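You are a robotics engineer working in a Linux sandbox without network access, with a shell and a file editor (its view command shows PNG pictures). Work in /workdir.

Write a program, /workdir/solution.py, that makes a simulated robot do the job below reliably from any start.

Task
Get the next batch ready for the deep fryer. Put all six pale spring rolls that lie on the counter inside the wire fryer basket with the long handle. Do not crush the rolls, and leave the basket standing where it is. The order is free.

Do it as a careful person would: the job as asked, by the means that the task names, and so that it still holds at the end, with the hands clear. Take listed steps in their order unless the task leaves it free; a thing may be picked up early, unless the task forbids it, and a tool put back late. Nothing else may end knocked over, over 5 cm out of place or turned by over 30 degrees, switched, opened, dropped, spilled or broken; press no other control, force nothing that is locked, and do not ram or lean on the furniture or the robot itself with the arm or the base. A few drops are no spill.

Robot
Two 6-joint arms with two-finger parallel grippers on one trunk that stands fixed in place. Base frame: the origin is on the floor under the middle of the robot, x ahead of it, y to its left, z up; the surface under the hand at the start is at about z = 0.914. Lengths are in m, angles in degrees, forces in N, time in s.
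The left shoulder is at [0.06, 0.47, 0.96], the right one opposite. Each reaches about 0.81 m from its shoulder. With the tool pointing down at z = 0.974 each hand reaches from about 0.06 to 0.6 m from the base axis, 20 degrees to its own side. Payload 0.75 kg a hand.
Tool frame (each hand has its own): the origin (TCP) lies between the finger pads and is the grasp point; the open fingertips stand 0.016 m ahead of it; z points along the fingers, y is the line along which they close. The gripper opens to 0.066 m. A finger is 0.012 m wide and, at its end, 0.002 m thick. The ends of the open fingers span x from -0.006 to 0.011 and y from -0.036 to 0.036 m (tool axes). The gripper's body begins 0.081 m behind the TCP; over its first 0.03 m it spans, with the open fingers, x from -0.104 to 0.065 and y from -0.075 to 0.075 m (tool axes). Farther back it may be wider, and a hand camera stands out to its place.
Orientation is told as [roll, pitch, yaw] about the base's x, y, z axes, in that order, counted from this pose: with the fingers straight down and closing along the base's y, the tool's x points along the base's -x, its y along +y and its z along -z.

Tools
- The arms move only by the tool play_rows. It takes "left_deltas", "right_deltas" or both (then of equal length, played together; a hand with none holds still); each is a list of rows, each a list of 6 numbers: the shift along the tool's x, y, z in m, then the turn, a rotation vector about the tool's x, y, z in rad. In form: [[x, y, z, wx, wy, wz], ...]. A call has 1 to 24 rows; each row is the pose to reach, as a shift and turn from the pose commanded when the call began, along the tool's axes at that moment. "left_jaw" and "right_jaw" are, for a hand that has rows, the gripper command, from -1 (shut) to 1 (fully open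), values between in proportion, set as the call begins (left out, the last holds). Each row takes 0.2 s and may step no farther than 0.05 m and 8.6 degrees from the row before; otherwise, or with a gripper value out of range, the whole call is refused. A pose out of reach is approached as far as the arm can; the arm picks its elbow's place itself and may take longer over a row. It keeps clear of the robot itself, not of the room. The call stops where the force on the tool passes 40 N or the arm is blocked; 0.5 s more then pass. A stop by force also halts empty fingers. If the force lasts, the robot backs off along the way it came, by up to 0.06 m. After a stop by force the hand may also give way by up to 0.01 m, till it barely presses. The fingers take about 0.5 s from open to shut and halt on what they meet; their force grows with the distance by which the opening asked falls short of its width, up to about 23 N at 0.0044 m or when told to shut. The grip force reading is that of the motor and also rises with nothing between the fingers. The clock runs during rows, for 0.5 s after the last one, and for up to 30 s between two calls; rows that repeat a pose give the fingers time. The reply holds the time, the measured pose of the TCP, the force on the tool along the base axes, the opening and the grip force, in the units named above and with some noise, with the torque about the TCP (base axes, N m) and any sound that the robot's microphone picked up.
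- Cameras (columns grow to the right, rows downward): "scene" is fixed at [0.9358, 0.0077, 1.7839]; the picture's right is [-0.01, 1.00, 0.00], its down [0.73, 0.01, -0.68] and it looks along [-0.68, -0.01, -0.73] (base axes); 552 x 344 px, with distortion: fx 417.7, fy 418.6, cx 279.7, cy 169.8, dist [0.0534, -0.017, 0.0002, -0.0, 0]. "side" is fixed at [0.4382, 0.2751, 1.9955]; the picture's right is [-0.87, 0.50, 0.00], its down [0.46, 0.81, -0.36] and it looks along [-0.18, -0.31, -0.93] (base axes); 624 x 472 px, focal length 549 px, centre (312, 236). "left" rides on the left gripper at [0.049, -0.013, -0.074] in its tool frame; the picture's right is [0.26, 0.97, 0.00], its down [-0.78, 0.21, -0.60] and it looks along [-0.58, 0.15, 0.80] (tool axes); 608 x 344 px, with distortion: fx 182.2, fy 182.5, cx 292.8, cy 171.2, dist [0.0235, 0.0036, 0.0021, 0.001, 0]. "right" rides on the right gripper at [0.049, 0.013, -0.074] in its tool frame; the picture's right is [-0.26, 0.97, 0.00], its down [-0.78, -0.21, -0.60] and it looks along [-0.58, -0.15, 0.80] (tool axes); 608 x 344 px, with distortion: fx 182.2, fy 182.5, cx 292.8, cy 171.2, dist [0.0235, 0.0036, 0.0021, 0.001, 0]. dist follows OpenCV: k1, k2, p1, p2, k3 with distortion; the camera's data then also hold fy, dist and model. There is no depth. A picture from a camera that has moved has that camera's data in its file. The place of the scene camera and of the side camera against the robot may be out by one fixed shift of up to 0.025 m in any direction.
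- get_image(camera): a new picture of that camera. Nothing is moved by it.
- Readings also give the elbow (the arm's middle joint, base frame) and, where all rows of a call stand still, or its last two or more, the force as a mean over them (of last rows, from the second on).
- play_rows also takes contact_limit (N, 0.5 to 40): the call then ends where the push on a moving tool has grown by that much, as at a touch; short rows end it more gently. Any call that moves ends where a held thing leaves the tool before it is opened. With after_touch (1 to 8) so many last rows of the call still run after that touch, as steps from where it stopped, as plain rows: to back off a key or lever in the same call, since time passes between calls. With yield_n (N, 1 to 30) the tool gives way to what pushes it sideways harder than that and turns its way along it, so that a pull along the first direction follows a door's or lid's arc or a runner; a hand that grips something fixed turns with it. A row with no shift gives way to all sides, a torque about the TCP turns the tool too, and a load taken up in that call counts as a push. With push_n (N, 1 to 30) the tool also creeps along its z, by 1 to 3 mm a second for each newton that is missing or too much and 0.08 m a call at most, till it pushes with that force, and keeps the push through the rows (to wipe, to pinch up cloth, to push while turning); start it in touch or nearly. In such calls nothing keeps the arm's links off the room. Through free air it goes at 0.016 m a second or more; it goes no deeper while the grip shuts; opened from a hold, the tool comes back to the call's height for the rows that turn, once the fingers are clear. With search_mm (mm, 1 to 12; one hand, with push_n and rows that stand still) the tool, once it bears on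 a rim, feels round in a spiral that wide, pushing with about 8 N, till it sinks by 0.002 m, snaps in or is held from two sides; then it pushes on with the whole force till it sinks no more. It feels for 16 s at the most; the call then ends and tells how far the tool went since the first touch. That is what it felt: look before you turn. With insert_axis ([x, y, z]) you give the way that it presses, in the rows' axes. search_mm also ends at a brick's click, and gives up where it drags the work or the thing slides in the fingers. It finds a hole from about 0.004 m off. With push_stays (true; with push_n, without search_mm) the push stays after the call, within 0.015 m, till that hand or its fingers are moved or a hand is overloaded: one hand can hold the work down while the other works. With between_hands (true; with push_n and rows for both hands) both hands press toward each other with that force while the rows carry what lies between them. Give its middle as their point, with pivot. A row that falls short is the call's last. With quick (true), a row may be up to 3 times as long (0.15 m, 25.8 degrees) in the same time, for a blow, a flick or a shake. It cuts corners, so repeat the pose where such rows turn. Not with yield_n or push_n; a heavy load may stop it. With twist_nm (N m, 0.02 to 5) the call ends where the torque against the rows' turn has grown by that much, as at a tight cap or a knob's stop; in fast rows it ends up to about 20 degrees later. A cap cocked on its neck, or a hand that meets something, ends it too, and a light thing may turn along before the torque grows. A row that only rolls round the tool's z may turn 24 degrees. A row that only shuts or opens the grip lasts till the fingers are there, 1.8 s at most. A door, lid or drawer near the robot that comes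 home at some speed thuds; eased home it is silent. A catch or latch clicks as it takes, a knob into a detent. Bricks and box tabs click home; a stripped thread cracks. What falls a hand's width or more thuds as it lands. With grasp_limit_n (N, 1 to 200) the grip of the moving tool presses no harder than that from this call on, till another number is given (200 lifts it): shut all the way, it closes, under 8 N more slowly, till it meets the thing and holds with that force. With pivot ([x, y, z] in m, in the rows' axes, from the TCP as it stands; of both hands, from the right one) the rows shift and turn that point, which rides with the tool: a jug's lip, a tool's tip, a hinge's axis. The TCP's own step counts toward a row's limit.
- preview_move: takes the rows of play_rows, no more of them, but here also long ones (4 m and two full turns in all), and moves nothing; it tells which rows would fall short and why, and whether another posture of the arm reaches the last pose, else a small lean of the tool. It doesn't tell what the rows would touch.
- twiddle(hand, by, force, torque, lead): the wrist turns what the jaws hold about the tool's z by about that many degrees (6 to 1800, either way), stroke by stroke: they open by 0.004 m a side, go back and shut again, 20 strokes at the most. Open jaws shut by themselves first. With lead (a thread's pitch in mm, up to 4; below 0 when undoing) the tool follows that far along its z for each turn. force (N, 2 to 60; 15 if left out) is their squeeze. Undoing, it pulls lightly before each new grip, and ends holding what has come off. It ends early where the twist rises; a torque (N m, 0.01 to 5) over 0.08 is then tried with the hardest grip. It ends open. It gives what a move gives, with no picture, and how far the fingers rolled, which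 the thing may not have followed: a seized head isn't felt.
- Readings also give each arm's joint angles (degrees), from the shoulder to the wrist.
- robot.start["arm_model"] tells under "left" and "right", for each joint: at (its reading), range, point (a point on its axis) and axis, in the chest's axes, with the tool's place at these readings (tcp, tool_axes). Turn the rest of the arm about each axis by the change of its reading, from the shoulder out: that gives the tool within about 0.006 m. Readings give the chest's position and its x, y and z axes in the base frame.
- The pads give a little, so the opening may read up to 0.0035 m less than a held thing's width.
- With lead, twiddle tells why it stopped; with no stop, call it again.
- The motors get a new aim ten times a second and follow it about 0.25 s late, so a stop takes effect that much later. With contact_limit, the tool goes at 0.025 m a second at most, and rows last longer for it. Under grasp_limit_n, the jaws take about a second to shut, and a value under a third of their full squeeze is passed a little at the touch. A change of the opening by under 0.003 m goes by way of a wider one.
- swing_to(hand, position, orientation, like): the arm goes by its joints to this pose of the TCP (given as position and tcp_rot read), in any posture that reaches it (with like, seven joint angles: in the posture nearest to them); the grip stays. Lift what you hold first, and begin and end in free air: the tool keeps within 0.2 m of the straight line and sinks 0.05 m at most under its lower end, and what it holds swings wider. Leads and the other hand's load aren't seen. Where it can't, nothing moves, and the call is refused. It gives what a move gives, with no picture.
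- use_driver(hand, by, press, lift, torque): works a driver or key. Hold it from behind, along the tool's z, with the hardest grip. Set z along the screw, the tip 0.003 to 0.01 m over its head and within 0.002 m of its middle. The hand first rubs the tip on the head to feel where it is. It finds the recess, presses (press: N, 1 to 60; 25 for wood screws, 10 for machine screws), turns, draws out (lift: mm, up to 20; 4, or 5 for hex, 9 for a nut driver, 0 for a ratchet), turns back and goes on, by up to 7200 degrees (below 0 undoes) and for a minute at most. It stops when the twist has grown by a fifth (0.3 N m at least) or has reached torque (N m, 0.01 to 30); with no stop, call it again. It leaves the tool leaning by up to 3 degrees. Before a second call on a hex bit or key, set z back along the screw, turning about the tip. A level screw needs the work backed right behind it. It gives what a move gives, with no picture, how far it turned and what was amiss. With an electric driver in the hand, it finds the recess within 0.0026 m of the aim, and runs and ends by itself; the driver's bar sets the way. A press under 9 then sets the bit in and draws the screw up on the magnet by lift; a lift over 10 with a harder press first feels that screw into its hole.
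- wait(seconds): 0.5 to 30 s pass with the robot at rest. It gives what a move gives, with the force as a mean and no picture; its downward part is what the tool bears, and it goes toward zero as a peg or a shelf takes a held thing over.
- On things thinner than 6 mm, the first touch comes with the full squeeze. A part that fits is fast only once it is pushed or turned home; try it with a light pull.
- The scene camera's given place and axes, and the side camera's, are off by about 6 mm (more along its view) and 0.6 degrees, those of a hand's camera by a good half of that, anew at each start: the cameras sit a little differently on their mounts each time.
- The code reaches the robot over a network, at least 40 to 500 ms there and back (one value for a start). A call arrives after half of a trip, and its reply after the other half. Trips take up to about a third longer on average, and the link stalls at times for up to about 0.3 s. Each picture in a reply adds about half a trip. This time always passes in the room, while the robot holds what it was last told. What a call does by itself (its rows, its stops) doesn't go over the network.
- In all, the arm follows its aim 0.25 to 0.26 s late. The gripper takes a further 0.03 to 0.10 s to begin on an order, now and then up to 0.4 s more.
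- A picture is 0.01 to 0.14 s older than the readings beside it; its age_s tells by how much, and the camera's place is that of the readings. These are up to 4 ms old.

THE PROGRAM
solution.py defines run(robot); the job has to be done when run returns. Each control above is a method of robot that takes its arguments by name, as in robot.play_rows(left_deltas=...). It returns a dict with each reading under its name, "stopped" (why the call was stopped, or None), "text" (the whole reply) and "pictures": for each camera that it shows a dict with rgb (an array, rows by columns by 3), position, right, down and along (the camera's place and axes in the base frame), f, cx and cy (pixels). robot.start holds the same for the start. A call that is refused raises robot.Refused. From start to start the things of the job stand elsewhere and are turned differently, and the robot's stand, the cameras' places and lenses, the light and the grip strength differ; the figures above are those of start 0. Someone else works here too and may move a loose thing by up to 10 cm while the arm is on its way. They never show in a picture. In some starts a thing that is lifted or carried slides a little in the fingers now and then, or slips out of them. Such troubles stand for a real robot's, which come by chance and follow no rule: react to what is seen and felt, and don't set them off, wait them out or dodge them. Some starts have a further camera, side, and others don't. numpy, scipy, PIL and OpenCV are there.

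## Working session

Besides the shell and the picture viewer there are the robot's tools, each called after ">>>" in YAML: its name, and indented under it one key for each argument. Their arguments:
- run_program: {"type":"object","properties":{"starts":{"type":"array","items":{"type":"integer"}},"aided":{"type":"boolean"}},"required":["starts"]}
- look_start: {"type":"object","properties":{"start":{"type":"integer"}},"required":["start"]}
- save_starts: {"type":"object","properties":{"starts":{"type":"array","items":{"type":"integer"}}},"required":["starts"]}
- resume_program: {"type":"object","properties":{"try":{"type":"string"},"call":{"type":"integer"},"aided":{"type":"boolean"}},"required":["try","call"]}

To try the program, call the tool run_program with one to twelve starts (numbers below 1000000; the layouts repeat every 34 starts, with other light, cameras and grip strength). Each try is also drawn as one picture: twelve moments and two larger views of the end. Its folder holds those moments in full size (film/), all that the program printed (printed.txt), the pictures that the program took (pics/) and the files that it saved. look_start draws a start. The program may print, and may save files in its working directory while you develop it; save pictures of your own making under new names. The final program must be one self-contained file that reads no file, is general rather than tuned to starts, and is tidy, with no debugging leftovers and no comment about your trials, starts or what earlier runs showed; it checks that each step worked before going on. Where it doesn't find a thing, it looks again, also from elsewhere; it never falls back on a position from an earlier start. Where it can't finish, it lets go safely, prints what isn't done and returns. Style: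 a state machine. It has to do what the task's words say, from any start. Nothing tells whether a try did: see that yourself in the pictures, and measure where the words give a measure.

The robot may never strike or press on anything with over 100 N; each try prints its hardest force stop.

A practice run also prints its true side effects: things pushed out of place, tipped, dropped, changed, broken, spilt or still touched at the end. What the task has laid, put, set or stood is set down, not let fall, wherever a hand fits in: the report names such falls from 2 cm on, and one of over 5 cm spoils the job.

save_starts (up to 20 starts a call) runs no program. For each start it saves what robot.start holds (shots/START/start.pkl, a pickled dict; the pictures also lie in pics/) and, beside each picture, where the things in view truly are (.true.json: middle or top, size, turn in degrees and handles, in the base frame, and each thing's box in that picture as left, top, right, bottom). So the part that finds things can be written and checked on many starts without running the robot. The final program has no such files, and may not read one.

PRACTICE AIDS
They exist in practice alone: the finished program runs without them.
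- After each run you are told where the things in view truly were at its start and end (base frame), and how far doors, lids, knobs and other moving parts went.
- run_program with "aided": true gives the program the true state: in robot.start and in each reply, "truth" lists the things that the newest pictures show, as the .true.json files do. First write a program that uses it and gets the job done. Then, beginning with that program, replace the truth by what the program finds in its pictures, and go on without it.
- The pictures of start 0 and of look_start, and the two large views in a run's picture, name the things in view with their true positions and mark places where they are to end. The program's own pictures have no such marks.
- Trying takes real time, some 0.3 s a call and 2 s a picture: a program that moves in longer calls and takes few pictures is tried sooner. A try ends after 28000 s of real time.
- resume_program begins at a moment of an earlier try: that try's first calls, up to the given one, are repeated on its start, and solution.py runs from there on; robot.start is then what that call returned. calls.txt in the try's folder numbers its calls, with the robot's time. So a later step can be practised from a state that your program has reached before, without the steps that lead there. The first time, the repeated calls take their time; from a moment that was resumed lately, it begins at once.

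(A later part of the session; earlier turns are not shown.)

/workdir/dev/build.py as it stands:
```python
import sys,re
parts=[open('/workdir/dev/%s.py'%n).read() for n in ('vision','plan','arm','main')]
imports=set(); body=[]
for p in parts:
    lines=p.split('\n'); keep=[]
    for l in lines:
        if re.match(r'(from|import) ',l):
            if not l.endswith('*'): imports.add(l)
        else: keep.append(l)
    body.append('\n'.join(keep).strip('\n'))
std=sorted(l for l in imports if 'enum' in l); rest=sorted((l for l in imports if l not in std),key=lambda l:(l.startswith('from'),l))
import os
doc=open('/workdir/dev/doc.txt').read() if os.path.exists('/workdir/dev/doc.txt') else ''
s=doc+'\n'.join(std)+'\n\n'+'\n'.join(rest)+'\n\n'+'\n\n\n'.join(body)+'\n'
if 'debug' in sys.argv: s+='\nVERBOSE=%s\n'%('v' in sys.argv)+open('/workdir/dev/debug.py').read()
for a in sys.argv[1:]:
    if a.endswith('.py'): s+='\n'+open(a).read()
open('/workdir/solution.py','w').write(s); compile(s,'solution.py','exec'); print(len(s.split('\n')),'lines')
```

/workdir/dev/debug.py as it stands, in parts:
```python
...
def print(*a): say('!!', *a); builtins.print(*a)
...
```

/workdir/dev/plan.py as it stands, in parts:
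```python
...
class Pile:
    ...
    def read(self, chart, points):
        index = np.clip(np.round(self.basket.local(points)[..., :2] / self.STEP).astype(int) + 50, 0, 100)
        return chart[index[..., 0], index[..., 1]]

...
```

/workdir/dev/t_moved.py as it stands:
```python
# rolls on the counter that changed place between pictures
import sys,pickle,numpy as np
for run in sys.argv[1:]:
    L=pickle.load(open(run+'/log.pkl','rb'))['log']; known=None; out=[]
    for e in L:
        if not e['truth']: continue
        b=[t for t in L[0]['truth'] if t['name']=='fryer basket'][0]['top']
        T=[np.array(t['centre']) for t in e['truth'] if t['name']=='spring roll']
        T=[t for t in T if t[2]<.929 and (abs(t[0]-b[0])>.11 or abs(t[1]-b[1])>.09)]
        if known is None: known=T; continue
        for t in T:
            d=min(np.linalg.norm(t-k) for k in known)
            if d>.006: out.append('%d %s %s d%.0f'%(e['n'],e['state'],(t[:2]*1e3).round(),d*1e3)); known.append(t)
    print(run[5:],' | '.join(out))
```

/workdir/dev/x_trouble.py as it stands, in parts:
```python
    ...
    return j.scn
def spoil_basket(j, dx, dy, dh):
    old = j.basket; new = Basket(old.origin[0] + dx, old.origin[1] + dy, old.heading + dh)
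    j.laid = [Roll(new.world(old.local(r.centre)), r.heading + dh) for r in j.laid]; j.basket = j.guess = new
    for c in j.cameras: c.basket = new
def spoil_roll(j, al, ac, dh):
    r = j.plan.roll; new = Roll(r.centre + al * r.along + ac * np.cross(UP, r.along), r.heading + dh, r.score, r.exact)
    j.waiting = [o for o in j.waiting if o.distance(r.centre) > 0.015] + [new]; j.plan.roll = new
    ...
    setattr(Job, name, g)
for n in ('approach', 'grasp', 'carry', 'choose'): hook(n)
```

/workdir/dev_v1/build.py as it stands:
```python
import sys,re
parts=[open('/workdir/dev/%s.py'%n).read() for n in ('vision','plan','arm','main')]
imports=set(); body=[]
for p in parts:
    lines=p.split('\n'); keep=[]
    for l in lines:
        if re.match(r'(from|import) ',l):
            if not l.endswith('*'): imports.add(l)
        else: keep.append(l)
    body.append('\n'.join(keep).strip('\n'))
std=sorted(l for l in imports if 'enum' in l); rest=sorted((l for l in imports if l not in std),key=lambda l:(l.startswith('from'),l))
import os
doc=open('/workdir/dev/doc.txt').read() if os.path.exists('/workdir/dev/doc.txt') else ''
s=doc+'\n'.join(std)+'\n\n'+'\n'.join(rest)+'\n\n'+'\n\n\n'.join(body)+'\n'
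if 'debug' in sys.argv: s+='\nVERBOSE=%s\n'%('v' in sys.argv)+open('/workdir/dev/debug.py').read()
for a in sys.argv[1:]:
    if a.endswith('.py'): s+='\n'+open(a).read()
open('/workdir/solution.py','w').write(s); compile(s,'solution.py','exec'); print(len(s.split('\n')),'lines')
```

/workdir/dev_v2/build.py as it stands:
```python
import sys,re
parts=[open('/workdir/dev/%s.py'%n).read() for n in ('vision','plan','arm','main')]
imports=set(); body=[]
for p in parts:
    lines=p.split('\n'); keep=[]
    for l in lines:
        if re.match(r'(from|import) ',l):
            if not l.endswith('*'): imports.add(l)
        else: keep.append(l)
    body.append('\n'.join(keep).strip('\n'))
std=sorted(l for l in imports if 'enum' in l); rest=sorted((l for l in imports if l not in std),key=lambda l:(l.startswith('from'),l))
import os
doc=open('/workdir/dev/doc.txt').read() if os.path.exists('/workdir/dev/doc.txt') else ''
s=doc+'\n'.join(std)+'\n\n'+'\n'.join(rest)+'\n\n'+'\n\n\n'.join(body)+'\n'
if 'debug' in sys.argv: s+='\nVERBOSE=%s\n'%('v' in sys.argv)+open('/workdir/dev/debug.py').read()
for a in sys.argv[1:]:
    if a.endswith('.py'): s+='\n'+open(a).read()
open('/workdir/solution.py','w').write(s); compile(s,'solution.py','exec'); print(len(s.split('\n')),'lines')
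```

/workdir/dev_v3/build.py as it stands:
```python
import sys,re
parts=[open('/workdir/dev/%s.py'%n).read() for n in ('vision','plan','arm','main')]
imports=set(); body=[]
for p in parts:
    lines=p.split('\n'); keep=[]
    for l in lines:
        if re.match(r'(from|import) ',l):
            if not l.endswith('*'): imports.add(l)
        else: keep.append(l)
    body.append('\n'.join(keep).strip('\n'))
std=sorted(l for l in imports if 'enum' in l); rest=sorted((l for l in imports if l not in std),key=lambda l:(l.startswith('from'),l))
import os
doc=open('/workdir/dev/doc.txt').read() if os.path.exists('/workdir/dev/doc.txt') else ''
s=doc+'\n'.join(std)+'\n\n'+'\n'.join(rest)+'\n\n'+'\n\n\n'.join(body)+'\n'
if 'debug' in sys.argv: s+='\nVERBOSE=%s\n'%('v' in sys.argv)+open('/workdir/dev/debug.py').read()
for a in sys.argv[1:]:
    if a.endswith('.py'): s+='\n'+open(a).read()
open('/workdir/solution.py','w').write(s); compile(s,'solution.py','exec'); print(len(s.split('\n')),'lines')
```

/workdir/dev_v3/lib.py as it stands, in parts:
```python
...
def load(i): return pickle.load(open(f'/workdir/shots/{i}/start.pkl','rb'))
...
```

```bash
cd /workdir; python3 - <<'EOF'
SCN={
 2676:{('approach',1):('spoil_roll',.05,.06,30),('grasp',2):('spoil_roll',0,.03,0),('carry',3):('slip',.3),('carry',5):('slip',1.0)},
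 2376:{('carry',3):('spoil_basket',.05,-.04,10),('approach',5):('spoil_basket',-.03,.03,0)},
 2459:{('carry',2):('spoil_basket',0,.02,0),('carry',5):('spoil_basket',-.07,-.06,-8),('grasp',1):('spoil_roll',.012,.012,15)},
 2609:{('carry',2):('drop_at',0,.108,0),('carry',5):('slip',.0)},
 2270:{('carry',1):('drop_at',.03,.145,90),('carry',6):('slip',.6)},
 2548:{('carry',3):('slip',.5),('carry',6):('slip',.75),('approach',2):('spoil_roll',0,.035,-20)},
 2883:{('carry',1):('slip',.85),('carry',4):('slip',.15),('choose',6):('spoil_basket',.08,.0,0)},
 2511:{('carry',7):('slip',.4),('carry',2):('slip',.65),('carry',4):('spoil_basket',-.04,.04,12)},
}
s=open('/workdir/dev/x_trouble.py').read()
import re
s=re.sub(r"(exec\(open.*|SCN = .*)","SCN = "+repr(SCN),s,1); open('/workdir/dev/x_trouble.py','w').write(s)
EOF
python3 dev/build.py debug dev/x_trouble.py
```

```text
1658 lines<stdin>:13: DeprecationWarning: 'count' is passed as positional argument
```

>>> run_program:
  starts: [46,48,54,55,56,60,63,66]
  aided: true

```text
start 46: the program ran to its end; ended at 466 s after 249 calls; force stops 0; side effects: spring roll was dropped, not set down; spring roll was let fall 13 cm into its place; picture: runs/018_start46/film.png
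truly, at the start (base frame, m): spring roll middle [0.472, -0.363, 0.926], turned 140.0 degrees; fryer basket top [0.44, 0.0, 0.918], turned 90.0 degrees; spring roll middle [0.508, -0.141, 0.925], turned 166.0 degrees; spring roll middle [0.341, -0.239, 0.926], turned 67.0 degrees; spring roll middle [0.581, 0.198, 0.926], turned 21.0 degrees; spring roll middle [0.444, 0.187, 0.926], turned -12.0 degrees; spring roll middle [0.33, 0.209, 0.927], turned -1.0 degrees; tea towel middle [0.399, 0.41, 0.917], its own corners [[0.304, 0.272, 0.915], [0.31, 0.271, 0.917], [0.31, 0.281, 0.918], [0.307, 0.283, 0.919]], 26% lying open; trivet middle [0.44, 0.72, 0.923], turned -90.0 degrees; raw chicken nugget middle [0.6, -0.47, 0.933], turned -89.0 degrees; kitchen scale tare button middle [0.569, 0.275, 0.933], slid to -0.0 (shut 0.0, open 0.002); raw chicken nugget middle [0.642, -0.436, 0.933], turned 94.0 degrees; raw chicken nugget middle [0.642, -0.504, 0.933], turned -93.0 degrees; dinner plate middle [0.665, -0.47, 0.926], turned -90.0 degrees; kitchen scale middle [0.655, 0.33, 0.923], turned -90.0 degrees
truly, at the end (base frame, m): spring roll middle [0.448, -0.009, 0.931], turned 91.0 degrees; fryer basket top [0.44, 0.0, 0.918], turned 90.0 degrees; spring roll middle [0.463, -0.005, 0.953], turned 91.0 degrees; spring roll middle [0.507, 0.008, 0.932], turned 90.0 degrees; spring roll middle [0.423, -0.011, 0.93], turned -88.0 degrees; spring roll middle [0.536, 0.017, 0.93], turned -90.0 degrees; spring roll middle [0.477, -0.011, 0.931], turned -90.0 degrees; tea towel middle [0.399, 0.41, 0.917], its own corners [[0.304, 0.272, 0.915], [0.31, 0.271, 0.917], [0.31, 0.281, 0.918], [0.307, 0.283, 0.919]], 26% lying open; trivet middle [0.44, 0.72, 0.923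], turned -90.0 degrees; raw chicken nugget middle [0.6, -0.47, 0.933], turned -89.0 degrees; kitchen scale tare button middle [0.569, 0.275, 0.933], slid to -0.0 (shut 0.0, open 0.002); raw chicken nugget middle [0.642, -0.436, 0.933], turned 94.0 degrees; raw chicken nugget middle [0.642, -0.504, 0.933], turned -93.0 degrees; dinner plate middle [0.665, -0.47, 0.926], turned -90.0 degrees
truly, parts that move: kitchen scale tare button slides from 0 (shut) to 2 (open) mm: -0 at the start, -0 to -0 on the way, -0 at the end; left cupboard door turns from 0 (shut) to 108 (open) degrees: 0 at the start, 0 to 0 on the way, 0 at the end
CARRY was cut short: emulated slip
CARRY was cut short: emulated slip
Done: 6 rolls are in the basket.

start 48: the program ran to its end; ended at 401 s after 214 calls; force stops 0; side effects: spring roll was let fall 4 cm into its place; picture: runs/018_start48/film.png
truly, at the start (base frame, m): spring roll middle [0.549, -0.16, 0.926], turned 56.0 degrees; fryer basket top [0.39, 0.0, 0.918], turned 90.0 degrees; spring roll middle [0.425, -0.222, 0.925], turned 126.0 degrees; spring roll middle [0.289, -0.334, 0.926], turned 30.0 degrees; spring roll middle [0.469, 0.179, 0.926], turned 42.0 degrees; spring roll middle [0.372, 0.187, 0.926], turned 85.0 degrees; spring roll middle [0.272, 0.216, 0.927], turned -159.0 degrees; tea towel middle [0.349, 0.41, 0.917], its own corners [[0.254, 0.272, 0.915], [0.26, 0.271, 0.917], [0.26, 0.281, 0.918], [0.257, 0.283, 0.919]], 26% lying open; raw chicken nugget middle [0.55, -0.47, 0.933], turned -89.0 degrees; trivet middle [0.39, 0.72, 0.923], turned -90.0 degrees; kitchen scale tare button middle [0.519, 0.275, 0.933], slid to -0.0 (shut 0.0, open 0.002); raw chicken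 nugget middle [0.592, -0.436, 0.933], turned 94.0 degrees; raw chicken nugget middle [0.592, -0.504, 0.933], turned -93.0 degrees; dinner plate middle [0.615, -0.47, 0.926], turned -90.0 degrees; kitchen scale middle [0.605, 0.33, 0.923], turned -90.0 degrees; raw chicken nugget middle [0.641, -0.505, 0.932], turned 87.0 degrees
truly, at the end (base frame, m): spring roll middle [0.49, -0.005, 0.932], turned 90.0 degrees; fryer basket top [0.39, 0.0, 0.918], turned 90.0 degrees; spring roll middle [0.415, 0.005, 0.951], turned 90.0 degrees; spring roll middle [0.435, -0.008, 0.933], turned -90.0 degrees; spring roll middle [0.407, -0.004, 0.93], turned -90.0 degrees; spring roll middle [0.372, -0.004, 0.93], turned -91.0 degrees; spring roll middle [0.462, -0.011, 0.931], turned 90.0 degrees; tea towel middle [0.349, 0.41, 0.917], its own corners [[0.254, 0.272, 0.915], [0.26, 0.271, 0.917], [0.26, 0.281, 0.918], [0.257, 0.283, 0.919]], 26% lying open; raw chicken nugget middle [0.55, -0.47, 0.933], turned -89.0 degrees; trivet middle [0.39, 0.72, 0.923], turned -90.0 degrees; raw chicken nugget middle [0.592, -0.436, 0.933], turned 94.0 degrees; raw chicken nugget middle [0.592, -0.504, 0.933], turned -93.0 degrees; kitchen scale tare button middle [0.519, 0.275, 0.933], slid to -0.0 (shut 0.0, open 0.002); dinner plate middle [0.615, -0.47, 0.926], turned -90.0 degrees; raw chicken nugget middle [0.641, -0.505, 0.932], turned 87.0 degrees; kitchen scale middle [0.605, 0.33, 0.923], turned -90.0 degrees
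truly, parts that move: kitchen scale tare button slides from 0 (shut) to 2 (open) mm: -0 at the start, -0 to -0 on the way, -0 at the end
Done: 6 rolls are in the basket.

start 54: the program ran to its end; ended at 404 s after 222 calls; force stops 0; side effects: none; picture: runs/018_start54/film.png
truly, at the start (base frame, m): spring roll middle [0.543, -0.149, 0.926], turned -84.0 degrees; fryer basket top [0.39, 0.0, 0.918], turned 90.0 degrees; spring roll middle [0.379, -0.28, 0.925], turned 74.0 degrees; spring roll middle [0.279, -0.325, 0.926], turned 134.0 degrees; spring roll middle [0.545, 0.139, 0.926], turned -18.0 degrees; spring roll middle [0.427, 0.16, 0.926], turned -34.0 degrees; spring roll middle [0.286, 0.172, 0.927], turned -65.0 degrees; tea towel middle [0.349, 0.41, 0.917], its own corners [[0.254, 0.272, 0.915], [0.26, 0.271, 0.917], [0.26, 0.281, 0.918], [0.257, 0.283, 0.919]], 26% lying open; raw chicken nugget middle [0.55, -0.47, 0.933], turned -89.0 degrees; trivet middle [0.39, 0.72, 0.923], turned -90.0 degrees; kitchen scale tare button middle [0.519, 0.275, 0.933], slid to -0.0 (shut 0.0, open 0.002); raw chicken nugget middle [0.592, -0.504, 0.933], turned -93.0 degrees; raw chicken nugget middle [0.592, -0.436, 0.933], turned 94.0 degrees; dinner plate middle [0.615, -0.47, 0.926], turned -90.0 degrees; kitchen scale middle [0.605, 0.33, 0.923], turned -90.0 degrees; raw chicken nugget middle [0.641, -0.505, 0.932], turned 87.0 degrees
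truly, at the end (base frame, m): spring roll middle [0.401, 0.015, 0.932], turned -88.0 degrees; fryer basket top [0.39, 0.0, 0.918], turned 90.0 degrees; spring roll middle [0.376, 0.007, 0.929], turned 93.0 degrees; spring roll middle [0.427, 0.014, 0.93], turned 92.0 degrees; spring roll middle [0.321, -0.01, 0.93], turned -93.0 degrees; spring roll middle [0.414, -0.007, 0.956], turned -75.0 degrees; spring roll middle [0.349, 0.002, 0.937], turned -92.0 degrees; tea towel middle [0.349, 0.41, 0.917], its own corners [[0.254, 0.272, 0.915], [0.26, 0.271, 0.917], [0.26, 0.281, 0.918], [0.257, 0.283, 0.919]], 26% lying open; raw chicken nugget middle [0.55, -0.47, 0.933], turned -89.0 degrees; trivet middle [0.39, 0.72, 0.923], turned -90.0 degrees; kitchen scale tare button middle [0.519, 0.275, 0.933], slid to -0.0 (shut 0.0, open 0.002); raw chicken nugget middle [0.592, -0.436, 0.933], turned 94.0 degrees; raw chicken nugget middle [0.592, -0.504, 0.933], turned -93.0 degrees; dinner plate middle [0.615, -0.47, 0.926], turned -90.0 degrees; kitchen scale middle [0.605, 0.33, 0.923], turned -90.0 degrees; raw chicken nugget middle [0.641, -0.505, 0.932], turned 87.0 degrees
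truly, parts that move: kitchen scale tare button slides from 0 (shut) to 2 (open) mm: -0 at the start, -0 to -0 on the way, -0 at the end
Done: 6 rolls are in the basket.

start 55: the program ran to its end; ended at 468 s after 248 calls; force stops 0; side effects: none; picture: runs/018_start55/film.png
truly, at the start (base frame, m): spring roll middle [0.57, -0.118, 0.926], turned 164.0 degrees; fryer basket top [0.447, 0.051, 0.918], turned 88.0 degrees; spring roll middle [0.377, -0.281, 0.925], turned -5.0 degrees; spring roll middle [0.405, -0.175, 0.926], turned -141.0 degrees; spring roll middle [0.481, 0.215, 0.926], turned -81.0 degrees; spring roll middle [0.42, 0.26, 0.926], turned -90.0 degrees; spring roll middle [0.356, 0.251, 0.927], turned 62.0 degrees; tea towel middle [0.399, 0.46, 0.917], its own corners [[0.304, 0.322, 0.915], [0.31, 0.321, 0.917], [0.31, 0.331, 0.918], [0.307, 0.333, 0.919]], 26% lying open; raw chicken nugget middle [0.6, -0.42, 0.933], turned -89.0 degrees; kitchen scale tare button middle [0.569, 0.325, 0.933], slid to -0.0 (shut 0.0, open 0.002); trivet middle [0.44, 0.77, 0.923], turned -90.0 degrees; raw chicken nugget middle [0.642, -0.454, 0.933], turned -93.0 degrees; raw chicken nugget middle [0.642, -0.386, 0.933], turned 94.0 degrees; kitchen scale middle [0.655, 0.38, 0.923], turned -90.0 degrees; dinner plate middle [0.665, -0.42, 0.926], turned -90.0 degrees
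truly, at the end (base frame, m): spring roll middle [0.476, 0.063, 0.931], turned -94.0 degrees; fryer basket top [0.447, 0.051, 0.918], turned 88.0 degrees; spring roll middle [0.506, 0.064, 0.929], turned 84.0 degrees; spring roll middle [0.489, 0.041, 0.952], turned -95.0 degrees; spring roll middle [0.387, 0.039, 0.93], turned -120.0 degrees; spring roll middle [0.436, 0.044, 0.93], turned 89.0 degrees; spring roll middle [0.455, 0.06, 0.948], turned -93.0 degrees; tea towel middle [0.399, 0.46, 0.917], its own corners [[0.305, 0.322, 0.915], [0.31, 0.321, 0.917], [0.31, 0.331, 0.918], [0.307, 0.333, 0.919]], 26% lying open; kitchen scale tare button middle [0.569, 0.325, 0.933], slid to -0.0 (shut 0.0, open 0.002); raw chicken nugget middle [0.6, -0.42, 0.933], turned -89.0 degrees; raw chicken nugget middle [0.642, -0.454, 0.933], turned -93.0 degrees; raw chicken nugget middle [0.642, -0.386, 0.933], turned 94.0 degrees; kitchen scale middle [0.655, 0.38, 0.923], turned -90.0 degrees; dinner plate middle [0.665, -0.42, 0.926], turned -90.0 degrees
truly, parts that move: kitchen scale tare button slides from 0 (shut) to 2 (open) mm: -0 at the start, -0 to -0 on the way, -0 at the end; left cupboard door turns from 0 (shut) to 108 (open) degrees: 0 at the start, 0 to 0 on the way, 0 at the end
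CARRY was cut short: emulated slip
CARRY was cut short: emulated slip
Done: 6 rolls are in the basket.

start 56: the program ran to its end; ended at 476 s after 235 calls; force stops 0; side effects: spring roll was dropped, not set down; spring roll was let fall 5 cm into its place; picture: runs/018_start56/film.png
truly, at the start (base frame, m): spring roll middle [0.482, -0.153, 0.926], turned 168.0 degrees; fryer basket top [0.345, 0.016, 0.918], turned 88.0 degrees; spring roll middle [0.4, -0.24, 0.925], turned 173.0 degrees; spring roll middle [0.28, -0.295, 0.926], turned 156.0 degrees; spring roll middle [0.452, 0.178, 0.926], turned 21.0 degrees; spring roll middle [0.37, 0.21, 0.926], turned -90.0 degrees; spring roll middle [0.286, 0.232, 0.927], turned 169.0 degrees; tea towel middle [0.349, 0.41, 0.917], its own corners [[0.254, 0.272, 0.915], [0.26, 0.271, 0.917], [0.26, 0.281, 0.918], [0.257, 0.283, 0.919]], 26% lying open; raw chicken nugget middle [0.55, -0.47, 0.933], turned -89.0 degrees; trivet middle [0.39, 0.72, 0.923], turned -90.0 degrees; kitchen scale tare button middle [0.519, 0.275, 0.933], slid to -0.0 (shut 0.0, open 0.002); raw chicken nugget middle [0.592, -0.504, 0.933], turned -93.0 degrees; raw chicken nugget middle [0.592, -0.436, 0.933], turned 94.0 degrees; dinner plate middle [0.615, -0.47, 0.926], turned -90.0 degrees; kitchen scale middle [0.605, 0.33, 0.923], turned -90.0 degrees; raw chicken nugget middle [0.641, -0.505, 0.932], turned 87.0 degrees
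truly, at the end (base frame, m): spring roll middle [0.322, 0.031, 0.93], turned -94.0 degrees; fryer basket top [0.345, 0.016, 0.918], turned 88.0 degrees; spring roll middle [0.378, 0.027, 0.929], turned -93.0 degrees; spring roll middle [0.35, 0.026, 0.932], turned 86.0 degrees; spring roll middle [0.439, 0.078, 1.031], turned -47.0 degrees; spring roll middle [0.277, 0.023, 0.93], turned 87.0 degrees; spring roll middle [0.365, 0.007, 0.955], turned -94.0 degrees; tea towel middle [0.349, 0.41, 0.917], its own corners [[0.254, 0.272, 0.915], [0.26, 0.271, 0.917], [0.26, 0.281, 0.918], [0.257, 0.283, 0.919]], 26% lying open; raw chicken nugget middle [0.55, -0.47, 0.933], turned -89.0 degrees; trivet middle [0.39, 0.72, 0.923], turned -90.0 degrees; raw chicken nugget middle [0.592, -0.504, 0.933], turned -93.0 degrees; kitchen scale tare button middle [0.519, 0.275, 0.933], slid to -0.0 (shut 0.0, open 0.002); raw chicken nugget middle [0.592, -0.436, 0.933], turned 94.0 degrees; dinner plate middle [0.615, -0.47, 0.926], turned -90.0 degrees; raw chicken nugget middle [0.641, -0.505, 0.932], turned 87.0 degrees; kitchen scale middle [0.605, 0.33, 0.923], turned -90.0 degrees
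truly, parts that move: kitchen scale tare button slides from 0 (shut) to 2 (open) mm: -0 at the start, -0 to -0 on the way, -0 at the end; left cupboard door turns from 0 (shut) to 108 (open) degrees: 0 at the start, 0 to 0 on the way, 0 at the end
CARRY was cut short: emulated slip
CARRY was cut short: emulated slip
Not done: 5 of 6 rolls are known to be in the basket.

start 60: the program ran to its end; ended at 464 s after 247 calls; force stops 0; side effects: spring roll was dropped, not set down; spring roll was let fall 14 cm into its place; picture: runs/018_start60/film.png
truly, at the start (base frame, m): spring roll middle [0.507, -0.15, 0.926], turned 4.0 degrees; fryer basket top [0.452, -0.012, 0.918], turned 89.0 degrees; spring roll middle [0.391, -0.307, 0.925], turned -104.0 degrees; spring roll middle [0.343, -0.182, 0.926], turned -67.0 degrees; spring roll middle [0.562, 0.18, 0.926], turned 178.0 degrees; spring roll middle [0.435, 0.252, 0.926], turned 60.0 degrees; spring roll middle [0.31, 0.209, 0.927], turned 72.0 degrees; tea towel middle [0.399, 0.46, 0.917], its own corners [[0.304, 0.322, 0.915], [0.31, 0.321, 0.917], [0.31, 0.331, 0.918], [0.307, 0.333, 0.919]], 26% lying open; raw chicken nugget middle [0.6, -0.42, 0.933], turned -89.0 degrees; kitchen scale tare button middle [0.569, 0.325, 0.933], slid to -0.0 (shut 0.0, open 0.002); trivet middle [0.44, 0.77, 0.923], turned -90.0 degrees; raw chicken nugget middle [0.642, -0.454, 0.933], turned -93.0 degrees; raw chicken nugget middle [0.642, -0.386, 0.933], turned 94.0 degrees; kitchen scale middle [0.655, 0.38, 0.923], turned -90.0 degrees; dinner plate middle [0.665, -0.42, 0.926], turned -90.0 degrees
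truly, at the end (base frame, m): spring roll middle [0.427, 0.002, 0.93], turned 70.0 degrees; fryer basket top [0.452, -0.012, 0.918], turned 89.0 degrees; spring roll middle [0.452, -0.029, 0.931], turned -102.0 degrees; spring roll middle [0.382, -0.054, 0.931], turned -47.0 degrees; spring roll middle [0.488, -0.022, 0.93], turned 89.0 degrees; spring roll middle [0.547, -0.023, 0.93], turned -92.0 degrees; spring roll middle [0.518, -0.01, 0.93], turned 89.0 degrees; tea towel middle [0.399, 0.46, 0.917], its own corners [[0.304, 0.322, 0.915], [0.31, 0.321, 0.917], [0.31, 0.331, 0.918], [0.307, 0.333, 0.919]], 26% lying open; kitchen scale tare button middle [0.569, 0.325, 0.933], slid to -0.0 (shut 0.0, open 0.002); raw chicken nugget middle [0.6, -0.42, 0.933], turned -89.0 degrees; trivet middle [0.44, 0.77, 0.923], turned -90.0 degrees; raw chicken nugget middle [0.642, -0.454, 0.933], turned -93.0 degrees; raw chicken nugget middle [0.642, -0.386, 0.933], turned 94.0 degrees; kitchen scale middle [0.655, 0.38, 0.923], turned -90.0 degrees; dinner plate middle [0.665, -0.42, 0.926], turned -90.0 degrees
truly, parts that move: kitchen scale tare button slides from 0 (shut) to 2 (open) mm: -0 at the start, -0 to -0 on the way, -0 at the end; left cupboard door turns from 0 (shut) to 108 (open) degrees: 0 at the start, 0 to 0 on the way, 0 at the end
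CARRY was cut short: emulated slip
CARRY was cut short: emulated slip
Done: 6 rolls are in the basket.

start 63: the program ran to its end; ended at 479 s after 262 calls; force stops 0; side effects: spring roll was dropped, not set down; spring roll was let fall 15 cm into its place; picture: runs/018_start63/film.png
truly, at the start (base frame, m): spring roll middle [0.533, -0.263, 0.926], turned -64.0 degrees; fryer basket top [0.415, -0.013, 0.918], turned 92.0 degrees; spring roll middle [0.528, -0.157, 0.925], turned 161.0 degrees; spring roll middle [0.406, -0.297, 0.926], turned 36.0 degrees; spring roll middle [0.552, 0.17, 0.926], turned -73.0 degrees; spring roll middle [0.479, 0.174, 0.926], turned 79.0 degrees; spring roll middle [0.385, 0.226, 0.927], turned -144.0 degrees; tea towel middle [0.449, 0.41, 0.917], its own corners [[0.354, 0.272, 0.915], [0.36, 0.271, 0.917], [0.36, 0.281, 0.918], [0.357, 0.283, 0.919]], 26% lying open; trivet middle [0.49, 0.72, 0.923], turned -90.0 degrees; raw chicken nugget middle [0.65, -0.47, 0.933], turned -89.0 degrees; kitchen scale tare button middle [0.619, 0.275, 0.933], slid to -0.0 (shut 0.0, open 0.002)
truly, at the end (base frame, m): spring roll middle [0.418, -0.001, 0.947], turned -96.0 degrees; fryer basket top [0.415, -0.013, 0.918], turned 92.0 degrees; spring roll middle [0.358, -0.019, 0.929], turned -88.0 degrees; spring roll middle [0.464, -0.008, 0.945], turned -91.0 degrees; spring roll middle [0.4, -0.022, 0.93], turned -87.0 degrees; spring roll middle [0.491, -0.017, 0.933], turned 99.0 degrees; spring roll middle [0.446, 0.02, 0.931], turned -105.0 degrees; tea towel middle [0.449, 0.41, 0.917], its own corners [[0.354, 0.272, 0.915], [0.36, 0.271, 0.917], [0.36, 0.281, 0.918], [0.357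, 0.283, 0.919]], 26% lying open; trivet middle [0.49, 0.72, 0.923], turned -90.0 degrees; raw chicken nugget middle [0.65, -0.47, 0.933], turned -89.0 degrees; kitchen scale tare button middle [0.619, 0.275, 0.933], slid to -0.0 (shut 0.0, open 0.002)
truly, parts that move: kitchen scale tare button slides from 0 (shut) to 2 (open) mm: -0 at the start, -0 to -0 on the way, -0 at the end; left cupboard door turns from 0 (shut) to 108 (open) degrees: 0 at the start, 0 to 0 on the way, 0 at the end
CARRY was cut short: emulated slip
CARRY was cut short: emulated slip
Done: 6 rolls are in the basket.

start 66: the program ran to its end; ended at 442 s after 241 calls; force stops 0; side effects: spring roll was dropped, not set down; spring roll was let fall 13 cm into its place; picture: runs/018_start66/film.png
truly, at the start (base frame, m): spring roll middle [0.464, -0.21, 0.926], turned 22.0 degrees; fryer basket top [0.513, 0.018, 0.918], turned 73.0 degrees; spring roll middle [0.436, -0.314, 0.925], turned -17.0 degrees; spring roll middle [0.35, -0.247, 0.926], turned -9.0 degrees; spring roll middle [0.518, 0.213, 0.926], turned -72.0 degrees; spring roll middle [0.415, 0.227, 0.926], turned -98.0 degrees; spring roll middle [0.328, 0.27, 0.927], turned -150.0 degrees; tea towel middle [0.399, 0.46, 0.917], its own corners [[0.304, 0.322, 0.915], [0.31, 0.321, 0.917], [0.31, 0.331, 0.918], [0.307, 0.333, 0.919]], 26% lying open; raw chicken nugget middle [0.6, -0.42, 0.933], turned -89.0 degrees; kitchen scale tare button middle [0.569, 0.325, 0.933], slid to -0.0 (shut 0.0, open 0.002); trivet middle [0.44, 0.77, 0.923], turned -90.0 degrees; raw chicken nugget middle [0.642, -0.454, 0.933], turned -93.0 degrees; raw chicken nugget middle [0.642, -0.386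, 0.933], turned 94.0 degrees; kitchen scale middle [0.655, 0.38, 0.923], turned -90.0 degrees; dinner plate middle [0.665, -0.42, 0.926], turned -90.0 degrees
truly, at the end (base frame, m): spring roll middle [0.54, 0.028, 0.931], turned 69.0 degrees; fryer basket top [0.513, 0.018, 0.918], turned 73.0 degrees; spring roll middle [0.569, 0.02, 0.929], turned -107.0 degrees; spring roll middle [0.497, 0.004, 0.93], turned -118.0 degrees; spring roll middle [0.461, -0.007, 0.945], turned -175.0 degrees; spring roll middle [0.453, 0.048, 0.933], turned -137.0 degrees; spring roll middle [0.534, 0.004, 0.956], turned -94.0 degrees; tea towel middle [0.399, 0.46, 0.917], its own corners [[0.304, 0.322, 0.915], [0.31, 0.321, 0.917], [0.31, 0.331, 0.918], [0.307, 0.333, 0.919]], 26% lying open; raw chicken nugget middle [0.6, -0.42, 0.933], turned -89.0 degrees; kitchen scale tare button middle [0.569, 0.325, 0.933], slid to -0.0 (shut 0.0, open 0.002); trivet middle [0.44, 0.77, 0.923], turned -90.0 degrees; raw chicken nugget middle [0.642, -0.454, 0.933], turned -93.0 degrees; raw chicken nugget middle [0.642, -0.386, 0.933], turned 94.0 degrees; kitchen scale middle [0.655, 0.38, 0.923], turned -90.0 degrees; dinner plate middle [0.665, -0.42, 0.926], turned -90.0 degrees
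truly, parts that move: kitchen scale tare button slides from 0 (shut) to 2 (open) mm: -0 at the start, -0 to -0 on the way, -0 at the end; dial turns from 0 (shut) to 355 (open) degrees: 0 at the start, 0 to 0 on the way, 0 at the end; left cupboard door turns from 0 (shut) to 108 (open) degrees: 0 at the start, 0 to 0 on the way, 0 at the end
CARRY was cut short: emulated slip
CARRY was cut short: emulated slip
Done: 6 rolls are in the basket.
```

```bash
cd /workdir; grep "TROUBLE\|place\|laid\|held\|MOVED\|UNSURE\|basket at\|RELAY" runs/018_start48/trace.txt | cut -c1-140; python3 - <<'EOF'
import pickle,numpy as np
np.set_printoptions(suppress=True,linewidth=200)
L=pickle.load(open('runs/018_start48/log.pkl','rb'))['log']
for e in L:
    if e['state']=='inspect':
        print(e['n'],'true',sorted([(round(t['centre'][0]*1e3-390),round(t['centre'][2]*1e3-930)) for t in e['truth'] if t['name']=='spring roll' and abs(t['centre'][1])<.08]),'laid',[(round(c[0]*1e3-390),round(c[2]*1e3-930)) for c,h in e['laid']])
EOF
```

```text
    basket at [398.   -9.5] 1.1 [([0.39, 0.0], 0.0)]
    basket at [387.2  -0.4] -0.3 [([0.39, 0.0], 0.0)]
    held 47 [11.1  3.4  6.9] slid 0.0 match 0.76>0.77 w 0.0256 true [12.7  3.1  4.9]
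    place [ 62.2 -11.  -89.8 -12.3  26.3   3.2   6.9   0. ] cost,gap,fall,strain [12.2 18.1 13.   0. ]
    laid 5/1 true inside 1
    held 74 [19.8  0.6 11.2] slid 0.0 match 0.85>0.86 w 0.0230 true [18.5  3.1  3.2]
    place [ 23.8  -1.4 -90.   -4.9   6.1   3.   11.2   0. ] cost,gap,fall,strain [10.1 18.   7.   0. ]
    laid 3/1 3/0 true inside 2
TROUBLE carry spoil_basket [0.05, -0.04, 10]
    held 102 [25.2 -2.  16.7] slid 0.0 match 0.79>0.80 w 0.0262 true [25.2  2.2  0.5]
    BASKET MOVED [388.2  -1.1] 0.3 [([0.39, 0.0], 0.0)]
    basket at [388.4   1.1] -0.7 [([0.39, 0.0], 0.0)]
    laid 2/1 3/0 true inside 3
    held 107 [25.2 -2.  16.7] slid 0.0 match 0.75>0.76 w 0.0262 true [25.4  3.4 -0.9]
    place [-19.5  -6.2 -90.   -3.   -3.1   3.   16.7   0. ] cost,gap,fall,strain [13.  18.1  5.4  0. ]
    laid 2/1 3/0 4/0 true inside 3
    held 136 [ 3.2  5.3 11.6] slid 0.0 match 0.78>0.79 w 0.0250 true [2.3 2.4 6.9]
    place [ 62.6 -11.6 -73.2   2.3  32.7   3.1  11.6   0. ] cost,gap,fall,strain [17.8 19.1  8.5  0. ]
    laid 1/1 2/0 4/0 3/-7 true inside 4
TROUBLE approach spoil_basket [-0.03, 0.03, 0]
    BASKET MOVED [387.4  -0.8] -0.0 [([0.39, 0.0], 0.0)]
    basket at [387.4  -0.6] 0.2 [([0.39, 0.0], 0.0)]
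    laid 1/1 5/0 2/0 5/-3 true inside 4
    held 174 [5.5 4.2 5.7] slid 0.0 match 0.90>0.90 w 0.0240 true [ 2.3 -2.6  7. ]
    place [ 17.5   1.7  89.9  -1.2 -18.3   3.    5.7   0. ] cost,gap,fall,strain [17.6 18.   6.5  0. ]
    laid 2/1 4/0 5/0 3/-4 8/-3 true inside 5
    held 200 [-18.3  11.8  18.4] slid 0.0 match 0.70>0.75 w 0.0230 true [-17.9  -2.2  16.1]
    place [ 74.4   2.9  80.3  14.2 -34.6   6.3  18.4   0. ] cost,gap,fall,strain [34.1 12.  15.8  0. ]
    laid 1/1 6/0 3/0 3/-6 9/-3 13/-17 true inside 6
58 true [(71, 1)] laid [(59, 13)]
85 true [(27, 0), (71, 1)] laid [(68, 0), (21, 7)]
105 true [(27, 0), (71, 1)] laid [(119, 0), (74, 0)]
118 true [(-18, 0), (27, 0), (71, 1)] laid [(69, 0), (25, 0), (-21, 5)]
147 true [(-18, 0), (16, 0), (44, 3), (74, 1)] laid [(69, 0), (24, 0), (-22, 0), (61, 28)]
155 true [(-18, 0), (16, 0), (44, 3), (74, 1)] laid [(44, 0), (-16, 0), (-52, 0), (11, 10)]
185 true [(-18, 0), (17, 0), (26, 21), (46, 3), (74, 1)] laid [(75, 0), (11, 0), (-20, 0), (40, 6), (15, 28)]
211 true [(-18, 0), (17, 0), (25, 21), (45, 3), (72, 1), (100, 2)] laid [(74, 0), (13, 0), (-21, 0), (43, 7), (18, 24), (72, 37)]
```

```bash
cd /workdir; for r in 55 56; do echo == $r; grep -A14 "TROUBLE" runs/018_start$r/trace.txt | grep -v "follow\|^--" | cut -c1-130 | sed 's/(call \([0-9]*\), t=\([0-9]*\))/\1/' | tr '\n' '|' | sed 's/  */ /g; s/|TROUBLE/\nTROUBLE/g'; echo; done; grep -h -A9 "TROUBLE.*spoil_roll" runs/018*/trace.txt | grep -v "follow\|waiting" | cut -c1-90 | sed 's/(call \([0-9]*\), t=\([0-9]*\))/\1/' | tr '\n' '|' | sed 's/  */ /g; s/|TROUBLE/\nTROUBLE/g'
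```

```text
== 55
TROUBLE carry drop_at [0, 0.108, 0]|!! CARRY was cut short: emulated slip|RECOVER 76|INSPECT 78| laid 5/-1 true inside 1|CHOOSE 80| waiting 574,-119,162(0.91) 422,255,91(0.96) 359,246,63(0.91) 482,212,101(0.97)| plan right [ 573.6 -118.9] [ 25.4 7.8 90. -3.7 -30.6 9.5 25. -20.8] cost 54|APPROACH 82| sight 84 [ 576.4 -120.9] 163 score 1.00 al 7 ac -1 z 0 yaw 1 tilt 0| way [ 1. 12. 40. 0. 25. -20.8] cost,gap [32.7 10. ]|GRASP 85| sight 89 [ 573.5 -119.9] 163 score 1.00 al 4 ac -1 z 0 yaw 1 tilt 0| close 92 -> 0.0231 4.7 N
TROUBLE carry slip [0.0]| call 153 stopped: None ['heard: thud']|!! CARRY was cut short: emulated slip|RECOVER 154|INSPECT 156| laid 7/-1 5/1 9/2 true inside 3|CHOOSE 158| waiting 357,251,61(0.91) 482,212,101(0.97) 413,271,90(0.73) 250,181,89(0.55)| plan left [412.8 271.3] [-20.4 -3.3 -90. 10.1 1.3 3. 10.1 20.8] cost 28|APPROACH 160| sight 163 [411.1 274.5] 90 score 1.00 al 4 ac 1 z 1 yaw -2 tilt 1| way [ 0. 0. 40. 0. 10.1 20.8] cost,gap [11.5 33.3]|GRASP 164| sight 168 [411. 274.2] 89 score 1.00 al 5 ac 1 z 1 yaw -1 tilt 1|
== 56
TROUBLE carry drop_at [0.03, 0.145, 90]| call 48 stopped: None ['heard: thud']|!! CARRY was cut short: emulated slip|RECOVER 49|INSPECT 51|CHOOSE 53| waiting 366,211,90(0.96) 449,179,21(0.97) 284,231,170(0.90) 400,-236,-6(0.97) 478,-148,168(0.89)| plan right [ 399.7 -235.7] [29.8 10.1 89.1 2.4 -9.1 3. 7.6 5.4] cost 9|APPROACH 55| sight 57 [ 396.2 -237.8] -7 score 1.00 al 4 ac -2 z -1 yaw -0 tilt 1| way [ 0. 0. 62. 0. 7.6 5.4] cost,gap [ 0.8 85.5]|GRASP 58| sight 61 [ 396. -237.9] -6 score 1.00 al 4 ac -2 z -1 yaw -1 tilt 1| close 64 -> 0.0238 5.9 N
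TROUBLE carry slip [0.6]|!! CARRY was cut short: emulated slip|RECOVER 182|INSPECT 184| laid 3/-1 2/0 5/-9 4/-4 true inside 5|CHOOSE 186| waiting 366,211,90(0.98)| plan left [366.1 211.3] [-66.9 5. -90.1 -6.6 -25.5 3. 3.2 -26.9] cost 25|APPROACH 188| sight 190 [372.4 211.5] 91 score 1.00 al -1 ac 2 z 0 yaw -1 tilt 0| way [ 0. 0. 62. 0. 3.2 -26.9] cost,gap [ 3.4 64.2]|GRASP 191| sight 194 [372.8 210.5] 89 score 1.00 al -1 ac 3 z 0 yaw 1 tilt 0| close 198 -> 0.0264 5.8 N|
TROUBLE approach spoil_roll [0.05, 0.06, 30]|APPROACH 34| sight 36 None|CHOOSE 36| plan left [333.6 204.2] [ 35.8 -8.7 -90. -9.1 26.3 3. 7.1 -10.2] cost 13|APPROACH 38| sight 40 [332.9 204.5] -2 score 1.00 al -3 ac 4 z 1 yaw 1 tilt 0| way [ 0. 0. 62. 0. 7.1 -10.2] cost,gap [ 1.1 40.3]|GRASP 41|--
TROUBLE grasp spoil_roll [0, 0.03, 0]|GRASP 70| sight 73 None|CHOOSE 75| plan left [585.2 196.1] [ -8.8 -9.9 -89.9 -0.1 3.6 4.8 30. -24.1] cost 20|APPROACH 77| sight 79 [580. 196.1] 20 score 1.00 al 2 ac 1 z 0 yaw 1 tilt 2| way [ 0. 0. 62. 0. 30. -24.1] cost,gap [ 7.5 19.7]|GRASP 80|--
TROUBLE grasp spoil_roll [0.012, 0.012, 15]|GRASP 36| sight 39 [ 280.4 -322.9] 133 score 1.00 al -1 ac 2 z 0 yaw 1 tilt 0| sight 42 [ 279.7 -323.1] 133 score 1.00 al -1 ac 2 z 0 yaw 1 tilt 0| close 49 -> 0.0248 4.3 N|CARRY 51| held 53 [1.3 8.9 3.7] slid 0.0 match 0.87>0.87 w 0.0248 true [3. 2.6 3.1]| place [ 32.3 9.9 89.9 -4.2 -13.6 3. 3.7 0. ] cost,gap,fall,strain [ 8.7 19.|SET_DOWN 54|--
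TROUBLE approach spoil_roll [0, 0.035, -20]|APPROACH 65| sight 67 [558.4 181.1] -2 score 1.00 al 4 ac -1 z 0 yaw -0 tilt 2| sight 69 [558.1 178.8] -2 score 1.00 al 4 ac 1 z 0 yaw -0 tilt 2| way [ 0. 0. 62. 0. 20. -24.4] cost,gap [ 3.4 29. ]|GRASP 70| sight 73 [555.1 178.5] -2 score 1.00 al 7 ac 2 z 0 yaw -0 tilt 2| close 76 -> 0.0238 3.3 N|CARRY 78|
```

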